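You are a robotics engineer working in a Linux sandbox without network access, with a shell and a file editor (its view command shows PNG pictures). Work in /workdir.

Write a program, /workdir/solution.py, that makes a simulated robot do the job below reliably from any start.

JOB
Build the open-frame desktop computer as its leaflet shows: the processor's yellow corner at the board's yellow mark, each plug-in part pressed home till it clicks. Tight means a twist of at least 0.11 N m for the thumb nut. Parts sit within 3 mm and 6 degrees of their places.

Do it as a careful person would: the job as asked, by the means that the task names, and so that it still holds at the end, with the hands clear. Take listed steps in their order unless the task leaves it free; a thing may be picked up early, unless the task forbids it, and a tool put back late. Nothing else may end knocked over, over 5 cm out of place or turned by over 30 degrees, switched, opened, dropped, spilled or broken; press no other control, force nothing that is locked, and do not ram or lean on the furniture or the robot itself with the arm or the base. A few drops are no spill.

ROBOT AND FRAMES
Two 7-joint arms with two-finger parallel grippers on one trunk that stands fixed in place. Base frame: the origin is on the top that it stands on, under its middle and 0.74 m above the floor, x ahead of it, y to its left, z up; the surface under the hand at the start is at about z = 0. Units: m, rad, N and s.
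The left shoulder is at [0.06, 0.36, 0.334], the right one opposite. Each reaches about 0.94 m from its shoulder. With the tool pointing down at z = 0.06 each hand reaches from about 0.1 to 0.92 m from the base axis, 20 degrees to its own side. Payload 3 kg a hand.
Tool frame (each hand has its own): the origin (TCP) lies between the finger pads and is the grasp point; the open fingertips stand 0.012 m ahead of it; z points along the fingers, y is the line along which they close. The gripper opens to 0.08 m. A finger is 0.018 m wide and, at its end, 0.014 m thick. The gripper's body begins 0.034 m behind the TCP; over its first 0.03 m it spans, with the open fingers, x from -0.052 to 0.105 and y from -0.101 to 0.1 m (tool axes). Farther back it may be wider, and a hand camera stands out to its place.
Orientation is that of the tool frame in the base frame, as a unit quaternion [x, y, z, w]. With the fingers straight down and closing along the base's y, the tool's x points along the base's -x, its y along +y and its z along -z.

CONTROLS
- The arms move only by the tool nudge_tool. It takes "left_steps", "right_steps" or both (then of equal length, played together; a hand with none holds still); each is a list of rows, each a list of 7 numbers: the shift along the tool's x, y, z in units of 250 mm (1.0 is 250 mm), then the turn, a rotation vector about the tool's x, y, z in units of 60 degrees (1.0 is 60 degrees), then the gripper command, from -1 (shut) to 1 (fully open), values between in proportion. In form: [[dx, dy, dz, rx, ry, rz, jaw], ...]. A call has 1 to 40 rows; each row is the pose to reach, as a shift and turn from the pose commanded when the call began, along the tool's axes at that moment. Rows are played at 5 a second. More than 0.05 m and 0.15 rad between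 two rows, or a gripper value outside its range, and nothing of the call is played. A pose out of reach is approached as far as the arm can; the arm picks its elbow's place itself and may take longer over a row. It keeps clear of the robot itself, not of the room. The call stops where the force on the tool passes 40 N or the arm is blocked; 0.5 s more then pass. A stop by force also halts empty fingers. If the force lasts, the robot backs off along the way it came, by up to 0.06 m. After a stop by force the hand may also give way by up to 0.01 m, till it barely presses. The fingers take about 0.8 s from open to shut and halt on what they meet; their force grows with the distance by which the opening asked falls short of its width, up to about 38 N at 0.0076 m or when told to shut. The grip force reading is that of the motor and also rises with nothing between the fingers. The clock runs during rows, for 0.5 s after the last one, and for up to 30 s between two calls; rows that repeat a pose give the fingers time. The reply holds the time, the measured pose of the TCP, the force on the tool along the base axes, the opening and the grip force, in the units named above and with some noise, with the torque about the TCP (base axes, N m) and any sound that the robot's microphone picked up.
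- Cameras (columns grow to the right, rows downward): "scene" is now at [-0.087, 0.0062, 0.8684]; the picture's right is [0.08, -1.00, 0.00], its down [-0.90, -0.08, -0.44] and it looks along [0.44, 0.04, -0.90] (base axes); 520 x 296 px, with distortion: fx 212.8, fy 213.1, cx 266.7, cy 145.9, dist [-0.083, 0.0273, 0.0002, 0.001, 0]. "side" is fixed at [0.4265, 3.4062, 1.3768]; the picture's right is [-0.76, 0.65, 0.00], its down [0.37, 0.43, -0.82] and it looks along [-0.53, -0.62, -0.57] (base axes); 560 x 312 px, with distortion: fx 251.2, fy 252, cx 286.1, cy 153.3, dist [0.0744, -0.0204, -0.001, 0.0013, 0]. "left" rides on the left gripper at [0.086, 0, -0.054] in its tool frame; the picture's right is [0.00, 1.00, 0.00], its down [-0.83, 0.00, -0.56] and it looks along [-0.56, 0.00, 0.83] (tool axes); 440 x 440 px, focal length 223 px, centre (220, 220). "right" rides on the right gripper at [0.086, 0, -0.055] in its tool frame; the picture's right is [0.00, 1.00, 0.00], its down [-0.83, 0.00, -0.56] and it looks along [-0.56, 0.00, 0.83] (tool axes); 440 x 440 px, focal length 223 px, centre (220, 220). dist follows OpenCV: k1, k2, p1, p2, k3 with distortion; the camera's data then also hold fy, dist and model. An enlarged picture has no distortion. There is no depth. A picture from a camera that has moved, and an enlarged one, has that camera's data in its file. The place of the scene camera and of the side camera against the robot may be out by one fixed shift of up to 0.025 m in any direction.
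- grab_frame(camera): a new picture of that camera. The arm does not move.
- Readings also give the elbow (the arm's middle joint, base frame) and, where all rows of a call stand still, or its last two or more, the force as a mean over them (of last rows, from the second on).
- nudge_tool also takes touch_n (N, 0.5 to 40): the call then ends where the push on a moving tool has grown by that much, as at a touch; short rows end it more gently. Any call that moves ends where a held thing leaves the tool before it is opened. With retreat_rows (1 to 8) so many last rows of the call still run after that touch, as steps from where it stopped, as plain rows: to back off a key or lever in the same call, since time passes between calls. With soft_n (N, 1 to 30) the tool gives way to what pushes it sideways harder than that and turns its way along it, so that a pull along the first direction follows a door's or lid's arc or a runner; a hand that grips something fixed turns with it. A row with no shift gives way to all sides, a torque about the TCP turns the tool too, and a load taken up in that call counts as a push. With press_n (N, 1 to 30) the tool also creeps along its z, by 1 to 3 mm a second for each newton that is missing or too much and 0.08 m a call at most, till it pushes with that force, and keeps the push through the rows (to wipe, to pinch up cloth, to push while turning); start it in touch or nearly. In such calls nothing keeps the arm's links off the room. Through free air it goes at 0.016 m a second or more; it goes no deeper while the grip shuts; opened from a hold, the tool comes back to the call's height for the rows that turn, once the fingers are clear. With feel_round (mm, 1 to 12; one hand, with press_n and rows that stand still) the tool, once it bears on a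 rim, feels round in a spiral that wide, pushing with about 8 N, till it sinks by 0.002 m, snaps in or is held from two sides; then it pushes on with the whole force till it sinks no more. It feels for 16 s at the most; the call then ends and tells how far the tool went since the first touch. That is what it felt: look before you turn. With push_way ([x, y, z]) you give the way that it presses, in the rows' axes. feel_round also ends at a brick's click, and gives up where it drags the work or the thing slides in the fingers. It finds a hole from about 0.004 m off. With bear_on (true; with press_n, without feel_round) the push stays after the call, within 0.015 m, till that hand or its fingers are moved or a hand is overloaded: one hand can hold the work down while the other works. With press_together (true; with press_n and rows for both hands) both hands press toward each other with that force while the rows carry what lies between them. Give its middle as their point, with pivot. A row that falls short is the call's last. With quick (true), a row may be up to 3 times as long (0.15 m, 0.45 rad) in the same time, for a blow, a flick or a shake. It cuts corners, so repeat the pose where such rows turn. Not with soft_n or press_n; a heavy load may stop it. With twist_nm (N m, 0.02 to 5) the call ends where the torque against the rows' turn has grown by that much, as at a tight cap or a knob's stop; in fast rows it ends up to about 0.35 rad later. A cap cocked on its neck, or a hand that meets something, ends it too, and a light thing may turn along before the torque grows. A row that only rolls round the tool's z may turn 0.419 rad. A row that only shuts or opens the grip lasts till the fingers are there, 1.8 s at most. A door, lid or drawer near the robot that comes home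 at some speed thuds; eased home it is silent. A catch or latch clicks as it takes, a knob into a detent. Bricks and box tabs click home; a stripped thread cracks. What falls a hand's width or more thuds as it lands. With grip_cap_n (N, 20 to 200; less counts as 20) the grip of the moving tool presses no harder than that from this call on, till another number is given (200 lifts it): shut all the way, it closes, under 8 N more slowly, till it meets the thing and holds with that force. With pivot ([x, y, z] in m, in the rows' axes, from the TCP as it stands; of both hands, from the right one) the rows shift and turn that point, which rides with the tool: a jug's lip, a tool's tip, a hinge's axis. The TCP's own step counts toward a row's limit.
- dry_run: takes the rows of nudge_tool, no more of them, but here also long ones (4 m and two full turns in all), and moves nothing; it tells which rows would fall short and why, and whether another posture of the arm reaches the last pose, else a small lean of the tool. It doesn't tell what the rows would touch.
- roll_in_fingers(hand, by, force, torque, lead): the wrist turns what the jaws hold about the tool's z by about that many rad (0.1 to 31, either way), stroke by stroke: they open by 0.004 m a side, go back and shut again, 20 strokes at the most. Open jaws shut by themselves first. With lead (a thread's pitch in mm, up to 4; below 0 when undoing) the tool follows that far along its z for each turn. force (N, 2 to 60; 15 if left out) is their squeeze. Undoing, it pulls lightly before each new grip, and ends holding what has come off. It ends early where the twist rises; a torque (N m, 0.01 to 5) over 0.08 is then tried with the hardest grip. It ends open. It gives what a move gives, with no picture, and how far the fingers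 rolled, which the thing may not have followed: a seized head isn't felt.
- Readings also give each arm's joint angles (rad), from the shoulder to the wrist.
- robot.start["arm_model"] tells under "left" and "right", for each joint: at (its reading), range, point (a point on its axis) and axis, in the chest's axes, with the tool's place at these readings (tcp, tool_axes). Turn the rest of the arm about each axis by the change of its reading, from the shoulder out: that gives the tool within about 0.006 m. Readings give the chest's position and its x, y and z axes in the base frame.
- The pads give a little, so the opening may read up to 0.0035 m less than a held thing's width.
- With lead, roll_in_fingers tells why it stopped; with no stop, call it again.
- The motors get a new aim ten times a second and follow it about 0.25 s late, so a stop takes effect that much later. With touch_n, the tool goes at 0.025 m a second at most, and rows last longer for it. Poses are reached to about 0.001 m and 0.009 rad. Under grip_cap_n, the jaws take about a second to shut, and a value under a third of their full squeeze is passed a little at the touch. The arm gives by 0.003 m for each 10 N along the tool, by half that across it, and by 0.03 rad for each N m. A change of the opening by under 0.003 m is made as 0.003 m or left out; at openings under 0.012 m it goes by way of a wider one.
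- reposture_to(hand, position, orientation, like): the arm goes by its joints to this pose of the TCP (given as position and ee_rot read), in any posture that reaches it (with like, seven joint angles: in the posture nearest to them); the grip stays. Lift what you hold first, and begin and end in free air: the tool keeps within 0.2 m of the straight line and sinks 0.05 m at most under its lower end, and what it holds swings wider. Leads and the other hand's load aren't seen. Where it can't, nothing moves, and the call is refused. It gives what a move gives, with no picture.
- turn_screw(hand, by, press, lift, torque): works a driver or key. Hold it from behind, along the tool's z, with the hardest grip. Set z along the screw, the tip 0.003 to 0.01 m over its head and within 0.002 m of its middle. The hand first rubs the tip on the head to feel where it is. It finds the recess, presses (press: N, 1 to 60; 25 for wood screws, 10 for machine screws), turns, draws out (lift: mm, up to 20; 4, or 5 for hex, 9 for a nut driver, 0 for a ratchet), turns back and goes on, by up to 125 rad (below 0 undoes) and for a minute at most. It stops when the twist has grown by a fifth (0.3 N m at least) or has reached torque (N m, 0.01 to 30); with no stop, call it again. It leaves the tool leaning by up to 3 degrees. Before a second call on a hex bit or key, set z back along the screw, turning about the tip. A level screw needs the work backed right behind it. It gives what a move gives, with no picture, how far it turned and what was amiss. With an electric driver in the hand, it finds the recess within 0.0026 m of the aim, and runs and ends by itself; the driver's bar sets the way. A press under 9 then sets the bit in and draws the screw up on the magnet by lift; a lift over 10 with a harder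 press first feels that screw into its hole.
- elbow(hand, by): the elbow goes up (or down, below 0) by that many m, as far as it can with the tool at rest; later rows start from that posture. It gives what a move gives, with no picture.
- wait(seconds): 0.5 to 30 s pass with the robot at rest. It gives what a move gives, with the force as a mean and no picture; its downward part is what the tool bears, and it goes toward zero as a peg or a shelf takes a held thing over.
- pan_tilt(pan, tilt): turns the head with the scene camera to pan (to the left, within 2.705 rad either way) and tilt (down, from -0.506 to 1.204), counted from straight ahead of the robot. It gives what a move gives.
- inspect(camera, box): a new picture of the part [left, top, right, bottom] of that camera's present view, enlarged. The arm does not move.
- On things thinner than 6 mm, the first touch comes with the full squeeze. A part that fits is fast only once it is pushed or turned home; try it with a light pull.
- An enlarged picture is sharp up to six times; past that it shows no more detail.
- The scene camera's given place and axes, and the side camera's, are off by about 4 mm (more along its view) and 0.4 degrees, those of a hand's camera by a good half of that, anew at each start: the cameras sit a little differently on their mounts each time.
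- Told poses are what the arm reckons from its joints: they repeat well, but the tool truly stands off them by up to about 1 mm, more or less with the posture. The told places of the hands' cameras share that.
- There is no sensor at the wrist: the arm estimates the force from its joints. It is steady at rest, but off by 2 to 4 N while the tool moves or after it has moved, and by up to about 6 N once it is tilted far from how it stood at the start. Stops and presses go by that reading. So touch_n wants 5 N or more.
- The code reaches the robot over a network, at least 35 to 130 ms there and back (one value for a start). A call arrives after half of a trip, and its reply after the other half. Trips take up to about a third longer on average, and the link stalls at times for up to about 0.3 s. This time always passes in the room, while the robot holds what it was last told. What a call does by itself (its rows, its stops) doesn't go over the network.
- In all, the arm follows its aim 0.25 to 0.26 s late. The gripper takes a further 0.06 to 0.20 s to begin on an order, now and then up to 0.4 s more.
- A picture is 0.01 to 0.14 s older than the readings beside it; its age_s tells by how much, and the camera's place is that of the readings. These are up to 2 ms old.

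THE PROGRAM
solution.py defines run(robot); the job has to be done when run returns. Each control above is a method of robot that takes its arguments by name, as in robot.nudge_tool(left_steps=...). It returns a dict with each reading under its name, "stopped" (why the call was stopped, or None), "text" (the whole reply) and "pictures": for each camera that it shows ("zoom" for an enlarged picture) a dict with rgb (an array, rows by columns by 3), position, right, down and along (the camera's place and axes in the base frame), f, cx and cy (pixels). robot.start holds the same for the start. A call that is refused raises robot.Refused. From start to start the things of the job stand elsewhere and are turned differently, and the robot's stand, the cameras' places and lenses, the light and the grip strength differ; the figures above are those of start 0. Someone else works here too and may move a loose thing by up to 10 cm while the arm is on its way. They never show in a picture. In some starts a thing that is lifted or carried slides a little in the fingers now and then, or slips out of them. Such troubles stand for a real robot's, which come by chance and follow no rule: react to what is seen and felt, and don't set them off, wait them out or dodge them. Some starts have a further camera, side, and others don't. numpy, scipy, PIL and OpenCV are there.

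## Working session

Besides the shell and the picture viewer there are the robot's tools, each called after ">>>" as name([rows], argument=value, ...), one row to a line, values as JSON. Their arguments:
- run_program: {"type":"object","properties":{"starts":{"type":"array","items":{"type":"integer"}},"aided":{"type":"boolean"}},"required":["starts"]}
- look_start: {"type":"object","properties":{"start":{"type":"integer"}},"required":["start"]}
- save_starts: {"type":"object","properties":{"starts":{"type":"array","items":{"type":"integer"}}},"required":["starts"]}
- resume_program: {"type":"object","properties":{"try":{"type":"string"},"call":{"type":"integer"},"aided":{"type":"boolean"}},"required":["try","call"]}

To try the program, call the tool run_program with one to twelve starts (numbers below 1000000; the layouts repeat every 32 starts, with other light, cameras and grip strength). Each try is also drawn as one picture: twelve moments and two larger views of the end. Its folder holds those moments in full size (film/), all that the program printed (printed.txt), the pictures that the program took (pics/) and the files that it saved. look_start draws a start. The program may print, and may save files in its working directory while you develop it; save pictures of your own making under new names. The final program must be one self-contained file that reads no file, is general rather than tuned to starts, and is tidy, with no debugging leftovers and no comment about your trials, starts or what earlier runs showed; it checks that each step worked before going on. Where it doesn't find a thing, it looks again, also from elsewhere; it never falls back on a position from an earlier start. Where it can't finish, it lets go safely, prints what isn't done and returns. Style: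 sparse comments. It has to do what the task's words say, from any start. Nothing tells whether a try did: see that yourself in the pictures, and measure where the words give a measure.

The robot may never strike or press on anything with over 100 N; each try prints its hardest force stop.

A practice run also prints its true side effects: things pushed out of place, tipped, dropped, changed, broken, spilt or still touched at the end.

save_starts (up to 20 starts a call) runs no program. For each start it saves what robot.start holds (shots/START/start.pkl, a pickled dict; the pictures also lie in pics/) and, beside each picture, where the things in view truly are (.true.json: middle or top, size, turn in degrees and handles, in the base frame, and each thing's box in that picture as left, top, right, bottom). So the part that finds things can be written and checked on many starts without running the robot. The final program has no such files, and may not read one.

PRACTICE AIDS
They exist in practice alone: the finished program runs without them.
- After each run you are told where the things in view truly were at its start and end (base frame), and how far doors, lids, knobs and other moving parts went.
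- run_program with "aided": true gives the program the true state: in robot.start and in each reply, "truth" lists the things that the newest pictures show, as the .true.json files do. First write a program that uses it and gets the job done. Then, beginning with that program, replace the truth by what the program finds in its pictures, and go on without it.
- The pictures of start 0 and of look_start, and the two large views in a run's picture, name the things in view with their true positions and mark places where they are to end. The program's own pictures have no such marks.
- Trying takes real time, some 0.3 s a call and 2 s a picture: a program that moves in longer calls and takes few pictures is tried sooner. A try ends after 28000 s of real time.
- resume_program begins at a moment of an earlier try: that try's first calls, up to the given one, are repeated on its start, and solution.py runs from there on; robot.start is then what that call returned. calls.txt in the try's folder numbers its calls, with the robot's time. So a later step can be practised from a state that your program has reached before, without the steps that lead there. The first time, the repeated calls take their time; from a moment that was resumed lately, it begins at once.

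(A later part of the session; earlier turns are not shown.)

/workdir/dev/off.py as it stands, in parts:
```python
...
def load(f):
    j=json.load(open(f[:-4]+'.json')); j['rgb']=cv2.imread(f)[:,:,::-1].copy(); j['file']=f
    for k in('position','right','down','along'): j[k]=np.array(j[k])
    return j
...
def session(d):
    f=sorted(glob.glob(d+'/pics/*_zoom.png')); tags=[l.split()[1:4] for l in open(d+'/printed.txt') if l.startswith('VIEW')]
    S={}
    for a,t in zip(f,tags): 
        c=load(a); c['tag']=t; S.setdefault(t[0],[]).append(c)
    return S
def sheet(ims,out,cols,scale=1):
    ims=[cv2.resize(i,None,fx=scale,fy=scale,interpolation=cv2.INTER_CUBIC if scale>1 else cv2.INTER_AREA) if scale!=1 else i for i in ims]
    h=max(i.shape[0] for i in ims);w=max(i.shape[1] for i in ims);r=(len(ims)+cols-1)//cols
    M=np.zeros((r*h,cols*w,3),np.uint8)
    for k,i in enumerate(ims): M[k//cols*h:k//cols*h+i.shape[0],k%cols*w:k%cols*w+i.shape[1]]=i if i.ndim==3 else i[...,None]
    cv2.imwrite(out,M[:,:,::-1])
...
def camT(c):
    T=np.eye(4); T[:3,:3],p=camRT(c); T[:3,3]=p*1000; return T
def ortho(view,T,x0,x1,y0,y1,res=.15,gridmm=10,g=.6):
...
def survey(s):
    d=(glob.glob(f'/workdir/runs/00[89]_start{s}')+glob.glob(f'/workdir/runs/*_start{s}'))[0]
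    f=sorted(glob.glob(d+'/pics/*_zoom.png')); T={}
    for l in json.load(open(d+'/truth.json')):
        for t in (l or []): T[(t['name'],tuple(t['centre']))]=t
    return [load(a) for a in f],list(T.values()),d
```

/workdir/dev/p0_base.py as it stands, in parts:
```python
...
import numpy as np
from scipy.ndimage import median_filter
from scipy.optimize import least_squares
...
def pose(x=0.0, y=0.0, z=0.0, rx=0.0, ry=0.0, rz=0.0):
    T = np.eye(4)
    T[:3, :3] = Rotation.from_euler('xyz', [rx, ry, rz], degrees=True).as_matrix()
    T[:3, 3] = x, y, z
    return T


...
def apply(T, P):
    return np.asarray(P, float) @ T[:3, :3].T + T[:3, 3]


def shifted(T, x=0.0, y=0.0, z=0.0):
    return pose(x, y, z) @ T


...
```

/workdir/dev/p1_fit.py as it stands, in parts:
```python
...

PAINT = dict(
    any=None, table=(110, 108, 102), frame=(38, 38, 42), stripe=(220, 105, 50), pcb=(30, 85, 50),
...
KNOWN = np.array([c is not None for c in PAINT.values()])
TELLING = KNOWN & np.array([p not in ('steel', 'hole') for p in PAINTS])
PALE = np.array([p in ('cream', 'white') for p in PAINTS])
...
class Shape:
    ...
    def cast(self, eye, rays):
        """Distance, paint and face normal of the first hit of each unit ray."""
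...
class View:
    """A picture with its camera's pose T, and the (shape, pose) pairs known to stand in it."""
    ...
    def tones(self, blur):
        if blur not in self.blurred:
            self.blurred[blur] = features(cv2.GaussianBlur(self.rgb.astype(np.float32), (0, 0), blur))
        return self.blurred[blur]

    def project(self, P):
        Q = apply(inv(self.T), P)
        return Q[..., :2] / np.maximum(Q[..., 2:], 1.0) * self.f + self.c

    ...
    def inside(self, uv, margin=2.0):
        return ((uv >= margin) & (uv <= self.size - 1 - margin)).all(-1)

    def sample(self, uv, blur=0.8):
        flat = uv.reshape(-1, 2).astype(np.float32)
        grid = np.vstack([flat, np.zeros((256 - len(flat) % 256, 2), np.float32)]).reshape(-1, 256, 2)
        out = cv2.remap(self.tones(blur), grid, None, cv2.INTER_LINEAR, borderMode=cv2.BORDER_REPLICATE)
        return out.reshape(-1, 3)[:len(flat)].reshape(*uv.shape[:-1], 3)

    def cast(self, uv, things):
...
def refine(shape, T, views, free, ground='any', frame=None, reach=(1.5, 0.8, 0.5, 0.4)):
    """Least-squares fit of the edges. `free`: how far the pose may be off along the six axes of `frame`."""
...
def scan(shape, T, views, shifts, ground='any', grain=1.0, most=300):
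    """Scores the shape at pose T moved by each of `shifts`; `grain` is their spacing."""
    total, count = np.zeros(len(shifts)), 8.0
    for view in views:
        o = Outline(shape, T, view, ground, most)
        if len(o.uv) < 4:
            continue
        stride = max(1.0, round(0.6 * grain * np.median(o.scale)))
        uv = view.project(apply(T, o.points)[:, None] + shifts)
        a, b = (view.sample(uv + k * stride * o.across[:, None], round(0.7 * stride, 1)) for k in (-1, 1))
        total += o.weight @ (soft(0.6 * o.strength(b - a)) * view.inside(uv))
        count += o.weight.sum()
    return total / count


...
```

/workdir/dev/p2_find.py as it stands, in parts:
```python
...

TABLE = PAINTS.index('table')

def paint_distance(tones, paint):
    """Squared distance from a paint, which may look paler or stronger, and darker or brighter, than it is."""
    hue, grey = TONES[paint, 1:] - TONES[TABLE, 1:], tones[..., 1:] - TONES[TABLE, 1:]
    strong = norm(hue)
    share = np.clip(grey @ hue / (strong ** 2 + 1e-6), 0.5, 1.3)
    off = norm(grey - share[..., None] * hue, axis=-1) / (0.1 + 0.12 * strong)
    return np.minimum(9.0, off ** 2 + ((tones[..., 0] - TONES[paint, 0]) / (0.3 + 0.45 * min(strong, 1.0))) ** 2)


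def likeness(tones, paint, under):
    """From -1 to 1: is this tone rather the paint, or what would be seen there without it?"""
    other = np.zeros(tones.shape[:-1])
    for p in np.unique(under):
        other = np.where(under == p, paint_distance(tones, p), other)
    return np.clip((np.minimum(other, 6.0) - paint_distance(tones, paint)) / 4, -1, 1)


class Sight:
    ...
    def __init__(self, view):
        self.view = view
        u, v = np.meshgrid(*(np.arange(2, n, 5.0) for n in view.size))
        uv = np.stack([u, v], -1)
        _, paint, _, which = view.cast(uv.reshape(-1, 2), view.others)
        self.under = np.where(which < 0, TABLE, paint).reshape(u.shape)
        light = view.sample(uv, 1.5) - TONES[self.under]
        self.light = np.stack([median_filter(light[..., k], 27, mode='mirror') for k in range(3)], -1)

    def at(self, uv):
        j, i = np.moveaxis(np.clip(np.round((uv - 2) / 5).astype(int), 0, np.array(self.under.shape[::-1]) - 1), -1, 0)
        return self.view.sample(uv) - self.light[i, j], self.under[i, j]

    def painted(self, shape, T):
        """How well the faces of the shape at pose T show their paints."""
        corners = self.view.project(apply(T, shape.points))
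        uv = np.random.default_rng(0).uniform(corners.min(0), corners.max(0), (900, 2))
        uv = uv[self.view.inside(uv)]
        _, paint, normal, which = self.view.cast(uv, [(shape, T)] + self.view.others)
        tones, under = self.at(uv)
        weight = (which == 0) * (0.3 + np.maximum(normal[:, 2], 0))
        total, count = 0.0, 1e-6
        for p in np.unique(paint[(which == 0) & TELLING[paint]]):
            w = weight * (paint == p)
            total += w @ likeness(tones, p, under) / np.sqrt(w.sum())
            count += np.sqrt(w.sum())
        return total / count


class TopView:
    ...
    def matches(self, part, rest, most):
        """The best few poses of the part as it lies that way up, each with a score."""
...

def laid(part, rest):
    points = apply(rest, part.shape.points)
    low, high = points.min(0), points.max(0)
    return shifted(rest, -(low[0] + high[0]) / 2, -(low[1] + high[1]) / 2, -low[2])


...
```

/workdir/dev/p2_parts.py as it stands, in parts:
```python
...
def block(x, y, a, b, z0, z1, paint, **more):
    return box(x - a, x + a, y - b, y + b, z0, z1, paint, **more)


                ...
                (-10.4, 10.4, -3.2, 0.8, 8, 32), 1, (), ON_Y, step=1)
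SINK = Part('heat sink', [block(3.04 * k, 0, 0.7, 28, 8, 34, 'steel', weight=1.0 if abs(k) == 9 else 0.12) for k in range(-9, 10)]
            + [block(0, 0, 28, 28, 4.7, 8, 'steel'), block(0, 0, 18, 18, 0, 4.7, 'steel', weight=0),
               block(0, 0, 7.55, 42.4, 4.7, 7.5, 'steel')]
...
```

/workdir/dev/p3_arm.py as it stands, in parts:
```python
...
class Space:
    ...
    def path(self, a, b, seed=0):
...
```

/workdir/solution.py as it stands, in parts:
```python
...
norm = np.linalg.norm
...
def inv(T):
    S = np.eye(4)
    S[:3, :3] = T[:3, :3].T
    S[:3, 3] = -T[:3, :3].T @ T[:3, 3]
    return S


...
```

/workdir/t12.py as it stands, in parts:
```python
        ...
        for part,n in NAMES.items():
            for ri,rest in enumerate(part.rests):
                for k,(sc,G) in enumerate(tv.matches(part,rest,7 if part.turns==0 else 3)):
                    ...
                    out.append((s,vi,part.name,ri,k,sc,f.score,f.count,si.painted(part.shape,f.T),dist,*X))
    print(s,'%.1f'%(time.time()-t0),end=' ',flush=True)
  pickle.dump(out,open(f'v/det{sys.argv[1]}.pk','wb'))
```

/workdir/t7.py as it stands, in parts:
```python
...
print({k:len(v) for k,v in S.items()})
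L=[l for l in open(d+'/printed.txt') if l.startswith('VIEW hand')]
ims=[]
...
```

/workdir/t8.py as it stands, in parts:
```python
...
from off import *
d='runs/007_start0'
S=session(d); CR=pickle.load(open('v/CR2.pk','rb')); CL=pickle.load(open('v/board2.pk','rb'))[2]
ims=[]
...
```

View /workdir/v/c.png

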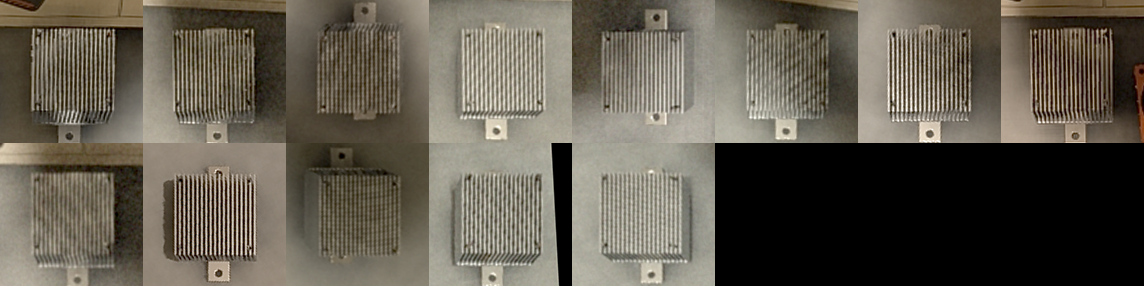

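```bash
cd /workdir && python - <<'E'
s=open('/workdir/dev/p1_fit.py').read()
a=s.index("PAINT = dict("); b=s.index("KNOWN = ")
s=s[:a]+"""# Tones as `features` gives them: brightness, red against green, yellow against blue.
PAINT = dict(
    any=None, table=(4.78, 0.02, 0.06), frame=(3.97, 0, -0.05), stripe=(4.75, 0.58, 0.68), pcb=(4.25, -0.38, 0.08),
    gold=(4.7, 0.22, 0.7), cream=(5.15, 0.03, 0.13), black=(4.0, 0, 0.02), steel=(5.0, 0.03, 0.08),
    red=(4.15, 1.3, 0.8), teal=(4.2, -1.15, -0.48), orange=(4.9, 0.62, 0.87), purple=(4.4, 0.7, -0.5),
    yellow=(5.1, 0.25, 1.15), rack=(4.75, 0.32, 0.61), white=(5.38, 0.03, 0.09), blue=(4.1, -0.35, -0.6),
    green=(4.6, -0.8, 0.25), hole=None, mouth=None, finger=None)
PAINTS = list(PAINT)
TONES = np.array([c or (0, 0, 0) for c in PAINT.values()])
"""+s[b:]
s=s.replace("TELLING = KNOWN & np.array([p not in ('steel', 'hole') for p in PAINTS])","TELLING = KNOWN & np.array([p != 'steel' for p in PAINTS])")
s=s.replace(" hole=None,","")
open('/workdir/dev/p1_fit.py','w').write(s)
s=open('/workdir/dev/p2_parts.py').read().replace("'hole'","'mouth'")
open('/workdir/dev/p2_parts.py','w').write(s)
s=open('/workdir/dev/p2_find.py').read()
s=s.replace("""        \"\"\"How well the faces of the shape at pose T show their paints.\"\"\"
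        corners = self.view.project(apply(T, shape.points))
        uv = np.random.default_rng(0).uniform(corners.min(0), corners.max(0), (900, 2))
        uv = uv[self.view.inside(uv)]
        _, paint, normal, which = self.view.cast(uv, [(shape, T)] + self.view.others)
""","""        \"\"\"How well the faces of the shape at pose T show their paints, and what share of it is in sight.\"\"\"
        corners = self.view.project(apply(T, shape.points))
        uv = np.random.default_rng(0).uniform(corners.min(0), corners.max(0), (900, 2))
        whole = (self.view.cast(uv, [(shape, T)])[3] == 0).sum()
        uv = uv[self.view.inside(uv)]
        _, paint, normal, which = self.view.cast(uv, [(shape, T)] + self.view.others)
""").replace("        return total / count\n","        return total / count, (which == 0).sum() / (whole + 1)\n")
s=s.replace("""def laid(part""","""def level_under(point, things):
    down = np.array([[0.0, 0.0, -1.0]])
    drops = [shape.cast(apply(inv(T), (point[0], point[1], 900)), down @ T[:3, :3])[0][0] for shape, T in things]
    return 900 - min(drops + [900])


def spot(top, part, rests, most, highest=16.0):
    \"\"\"Places where the part seems to lie, on nothing taller than `highest`, as (score, pose).\"\"\"
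    sight, view, found = top.sight, top.sight.view, []
    for rest in rests:
        for match, T in top.matches(part, rest, most):
            middle, eye = apply(T, part.shape.middle), view.T[:3, 3]
            level = level_under(middle, view.others)
            if match < 0.42 or level > highest:
                continue
            T = shifted(T, *((eye - middle) * level / (eye[2] - middle[2])))
            spin = 5 if part.turns or abs(rest[2, 2]) < 0.9 else 0
            fit = refine(part.shape, T, [view], (3, 3, 2, 1, 1, spin), 'table', pose(*apply(T, part.shape.middle)),
                         top.grain * np.array([1.5, 1.0, 0.7, 0.6]))
            paints, share = sight.painted(part.shape, fit.T)
            if share > 0.45:
                found.append((0.5 * match + (0.4 * fit.score + 0.15 * paints) * share, fit.T))
    return sorted(found, key=lambda pair: -pair[0])


def laid(part""")
open('/workdir/dev/p2_find.py','w').write(s)
s=open('/workdir/t12.py').read()
a=s.index("            for ri,rest in"); b=s.index("    print(s,'%.1f'")
s=s[:a]+"""            for sc,G in spot(tv,part,part.rests,8 if part.turns==0 else 4):
                X=apply(G,part.shape.middle); ts=[t for t in T if t['name']==n]
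                dist=min([norm(X[:2]-1000*np.array(t['centre'][:2])) for t in ts]+[999]) if ts else -1
                out.append((s,vi,part.name,sc,dist,*X))
"""+s[b:]
open('/workdir/t12.py','w').write(s)
E
export OMP_NUM_THREADS=1; (python t12.py 0 1 2 3 4 5 6 7 &  python t12.py 8 9 10 11 12 13 14 15; wait) >/dev/null
cat > t13.py <<'E'
import pickle,numpy as np
np.set_printoptions(suppress=True,precision=2,linewidth=170)
D=pickle.load(open('v/det0.pk','rb'))+pickle.load(open('v/det8.pk','rb'))
f=lambda a:'s%d v%d %.2f d%.0f (%.0f,%.0f,%.0f)'%tuple(a)
for n in dict.fromkeys(d[2] for d in D):
    A=np.array([d[:2]+d[3:] for d in D if d[2]==n]); tot=A[:,2]
    ok=(A[:,3]>=0)&(A[:,3]<10); bad=A[:,3]>30
    best={}
    for a,t in zip(A[ok],tot[ok]):
        k=[k for k in best if k[0]==a[0] and np.hypot(k[1]-a[4],k[2]-a[5])<14]; k=k[0] if k else (a[0],a[4],a[5])
        if k not in best or t>best[k][0]: best[k]=(t,a)
    print('==',n,len(best),'found; unknown truth in',sorted(set(A[A[:,3]<0,0].astype(int).tolist())))
    print('  low ',' | '.join(f(a) for t,a in sorted(best.values(),key=lambda x:x[0])[:4]))
    print('  fake',' | '.join(f(A[i]) for i in np.argsort(-tot*bad)[:4]))
E
python t13.py
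```

```text
== spacer 61 found; unknown truth in []
  low  s0 v2 0.62 d5 (192,147,7) | s8 v2 0.65 d2 (271,90,7) | s13 v2 0.90 d4 (30,129,7) | s7 v2 0.95 d5 (61,90,7)
  fake s2 v1 0.88 d118 (499,133,7) | s9 v1 0.87 d93 (490,130,7) | s3 v1 0.87 d115 (430,303,7) | s7 v5 0.86 d135 (470,-36,7)
== thumb nut 64 found; unknown truth in []
  low  s7 v1 0.97 d4 (466,213,5) | s13 v0 1.01 d7 (456,326,4) | s3 v0 1.01 d2 (574,310,5) | s10 v0 1.02 d3 (540,483,4)
  fake s2 v4 0.90 d339 (633,-407,5) | s8 v5 0.88 d237 (559,-211,5) | s5 v5 0.83 d347 (554,-131,5) | s9 v5 0.80 d392 (549,-174,5)
== processor 16 found; unknown truth in []
  low  s14 v1 0.70 d2 (509,186,3) | s6 v1 1.00 d3 (519,104,3) | s5 v1 1.03 d2 (538,167,3) | s13 v1 1.03 d5 (417,187,2)
  fake s9 v4 0.53 d602 (645,-469,2) | s8 v5 0.53 d375 (553,-234,3) | s4 v4 0.52 d678 (339,-543,3) | s14 v1 0.51 d39 (517,148,3)
== heat sink 6 found; unknown truth in [5, 6, 10, 13]
  low  s3 v1 0.44 d6 (469,43,20) | s2 v5 0.45 d6 (493,-154,20) | s12 v0 0.49 d3 (456,340,20) | s0 v1 0.56 d3 (544,84,20)
  fake s4 v7 0.49 d487 (329,-516,20) | s4 v4 0.46 d489 (326,-516,20) | s11 v5 0.45 d114 (528,-178,20) | s15 v5 0.44 d161 (519,-184,20)
== power button 15 found; unknown truth in [10]
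  low  s7 v7 0.47 d3 (262,-367,15) | s4 v7 0.70 d3 (229,-381,15) | s12 v6 0.75 d4 (2,-233,8) | s13 v6 0.76 d2 (210,-327,16)
  fake s12 v5 0.55 d495 (439,2,8) | s5 v1 0.55 d378 (549,107,8) | s5 v1 0.55 d378 (549,107,8) | s15 v1 0.54 d474 (545,109,8)
== graphics card 16 found; unknown truth in []
  low  s6 v6 0.80 d5 (192,-36,9) | s4 v7 0.89 d3 (298,-528,8) | s2 v7 0.94 d5 (293,-479,10) | s8 v7 0.97 d1 (267,-485,17)
  fake s13 v5 0.46 d393 (528,-131,8) | s10 v5 0.45 d446 (590,-80,10) | s10 v5 0.45 d428 (571,-80,8) | s10 v5 0.44 d448 (590,-75,15)
== processor block 3 found; unknown truth in [0, 1, 2, 4, 5, 6, 7, 8, 9, 10, 13, 14, 15]
  low  s12 v5 0.73 d6 (421,5,6) | s11 v5 1.11 d1 (532,19,6) | s3 v1 1.15 d2 (482,122,8)
  fake s12 v4 0.61 d534 (294,-518,7) | s11 v5 0.53 d402 (695,-347,7) | s11 v5 0.53 d402 (709,-340,7) | s12 v7 0.47 d645 (-34,-456,7)
== drive 15 found; unknown truth in [10]
  low  s4 v4 0.99 d3 (528,-343,5) | s5 v5 1.01 d2 (623,-241,7) | s14 v4 1.01 d1 (548,-274,6) | s13 v7 1.05 d3 (242,-473,6)
  fake s4 v4 0.53 d242 (359,-513,6) | s9 v4 0.50 d43 (285,-552,6) | s13 v6 0.50 d330 (99,-175,6) | s4 v4 0.49 d258 (324,-498,6)
== fan 11 found; unknown truth in [2, 5, 6, 10, 13]
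  low  s0 v5 0.80 d7 (528,-66,7) | s7 v5 0.83 d5 (476,-232,6) | s4 v5 0.87 d3 (505,-229,7) | s11 v5 0.87 d2 (538,-181,7)
  fake s4 v4 0.52 d333 (341,-516,7) | s1 v4 0.51 d337 (414,-529,7) | s1 v4 0.50 d340 (430,-537,7) | s1 v4 0.49 d349 (456,-553,7)
```

```bash
cd /workdir && python - <<'E'
from t12 import *
D=pickle.load(open('v/det0.pk','rb'))+pickle.load(open('v/det8.pk','rb'))
ims=[]
for s in range(16):
    P,T,d=survey(s); vs=[View(c,camT(c)) for c in P[2:]]
    for t in T:
        if t['name']=='brass spacer':
            X=1000*np.array(t['centre']); sc=max([d[3] for d in D if d[0]==s and d[2]=='spacer' and norm(np.array(d[5:7])-X[:2])<10]+[0])
            if sc<.92:
                print(s,X,sc)
                for v in sorted(vs,key=lambda v:norm(v.project(X)-220))[:2]: ims.append(ortho(v,pose(*X,rz=-90),-50,50,-50,50,.6,0))
sheet(ims,'v/c.png',6)
E
```

```text
0 [187. 148.   7.] 0.6216262651328887
5 [210. 139.   7.] 0
8 [269.  90.   7.] 0.6515780175071927
11 [217.  97.   7.] 0
13 [183.  69.   7.] 0
13 [ 29. 126.   7.] 0.9032847408779447
```

View /workdir/v/c.png

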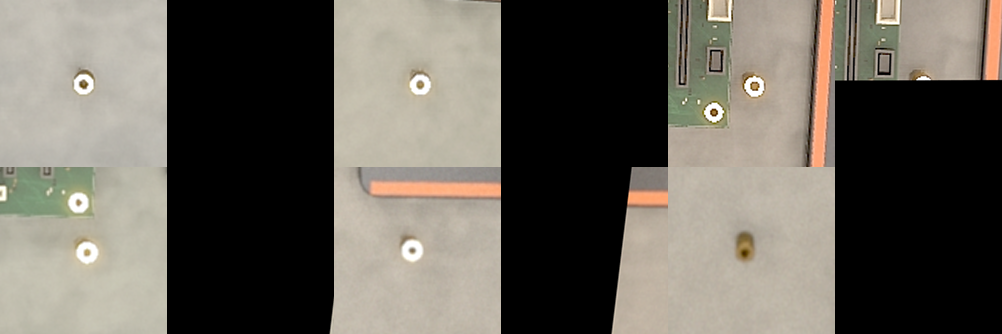

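```bash
cd /workdir && python - <<'E'
s=open('/workdir/dev/p1_fit.py').read()
s=s.replace("green=(4.6, -0.8, 0.25),","green=(4.6, -0.8, 0.25), fins=(4.8, 0.03, 0.08),")
open('/workdir/dev/p1_fit.py','w').write(s)
s=open('/workdir/dev/p2_parts.py').read()
s=s.replace("8, 34, 'steel', weight=1.0","8, 34, 'fins', weight=1.0").replace("block(0, 0, 28, 28, 4.7, 8, 'steel')","block(0, 0, 28, 28, 4.7, 8, 'fins')")
open('/workdir/dev/p2_parts.py','w').write(s)
s=open('/workdir/dev/p2_find.py').read()
s=s.replace("TABLE = PAINTS.index('table')","TABLE, GOLD, FINS = (PAINTS.index(p) for p in ('table', 'gold', 'fins'))")
s=s.replace("grey = TONES[paint, 1:] - TONES[TABLE, 1:], tones[..., 1:] - TONES[TABLE, 1:]","grey = TONES[paint, 1:] - TONES[TABLE, 1:], tones[..., 1:3] - TONES[TABLE, 1:]")
s=s.replace("""    return np.minimum(9.0, off ** 2 + ((tones[..., 0] - TONES[paint, 0]) / (0.3 + 0.45 * min(strong, 1.0))) ** 2)
""","""    glare = (tones[..., 0] > 5.25) & (paint == GOLD)
    return np.minimum(np.where(glare, 1.0, 9.0),
                      off ** 2 + ((tones[..., 0] - TONES[paint, 0]) / (0.3 + 0.45 * min(strong, 1.0))) ** 2)
""")
s=s.replace("""    other = np.zeros(tones.shape[:-1])
""","""    if paint == FINS:
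        return np.clip(np.minimum(2 * np.log(tones[..., 3] / 1.7), 3 - 0.5 * paint_distance(tones, paint)), -1, 1)
    other = np.zeros(tones.shape[:-1])
""")
s=s.replace("""for k in range(3)], -1)
""","""for k in range(3)], -1)
        rough = cv2.GaussianBlur(np.abs(view.tones(0.6)[..., 0] - view.tones(2.0)[..., 0]), (0, 0), 2.0)[2::5, 2::5]
        self.rough = (rough + 1e-3) / (percentile_filter(rough, 20, 27, mode='mirror') + 2e-3)
""")
s=s.replace("return self.view.sample(uv) - self.light[i, j], self.under[i, j]","return np.concatenate([self.view.sample(uv) - self.light[i, j], self.rough[i, j, None]], -1), self.under[i, j]")
open('/workdir/dev/p2_find.py','w').write(s)
s=open('/workdir/dev/p0_base.py').read()
s=s.replace("import median_filter","import median_filter, percentile_filter")
open('/workdir/dev/p0_base.py','w').write(s)
E
export OMP_NUM_THREADS=1; (python t12.py 0 1 2 3 4 5 6 7 &  python t12.py 8 9 10 11 12 13 14 15; wait) >/dev/null; python t13.py | grep -A2 -E "spacer|sink|button"
```

```text
== spacer 64 found; unknown truth in []
  low  s13 v2 0.79 d5 (186,73,7) | s5 v2 0.82 d2 (212,139,7) | s11 v2 0.82 d4 (219,94,7) | s13 v2 0.90 d4 (30,129,7)
  fake s5 v1 0.88 d88 (550,169,7) | s2 v1 0.88 d118 (499,133,7) | s9 v1 0.87 d93 (490,130,7) | s3 v1 0.87 d115 (430,303,7)
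--
== heat sink 12 found; unknown truth in [5, 6, 10, 13]
  low  s14 v0 0.78 d0 (594,359,20) | s4 v5 0.80 d2 (506,-62,20) | s11 v5 0.83 d3 (544,-64,20) | s3 v1 0.86 d2 (477,40,20)
  fake s4 v7 0.61 d582 (85,-465,20) | s4 v7 0.60 d507 (304,-527,20) | s4 v7 0.60 d575 (89,-458,20) | s11 v7 0.58 d607 (87,-467,20)
== power button 15 found; unknown truth in [10]
  low  s7 v7 0.47 d3 (262,-367,15) | s4 v7 0.70 d3 (229,-381,15) | s12 v6 0.75 d4 (2,-233,8) | s13 v6 0.76 d2 (210,-327,16)
  fake s12 v5 0.55 d495 (439,2,8) | s5 v1 0.55 d378 (549,107,8) | s5 v1 0.55 d378 (549,107,8) | s15 v1 0.54 d474 (545,109,8)
```

```bash
cd /workdir
python - <<'E'
import sys,time,pickle; sys.path.insert(0,'dev')
from off import *
d='runs/007_start0'
S=session(d); CR=pickle.load(open('v/CR2.pk','rb'))
L=[l for l in open(d+'/printed.txt') if l.startswith('VIEW hand')]
ims=[]
for i,(c,l) in enumerate(zip(S['hand'],L)):
    o=eval(l[l.rindex('['):]); H=pose(*o); v=View(c,camT(c)@CR)
    front=abs(H[1,0])>.7
    if i in(1,10,11): ims.append(ortho(v,H@(pose(rx=-90,rz=90) if front else pose(rx=-90)),-35,35,-20,45,.135,5,.45))
sheet(ims,'v/c.png',3)
E
```

```text
(no output)
```

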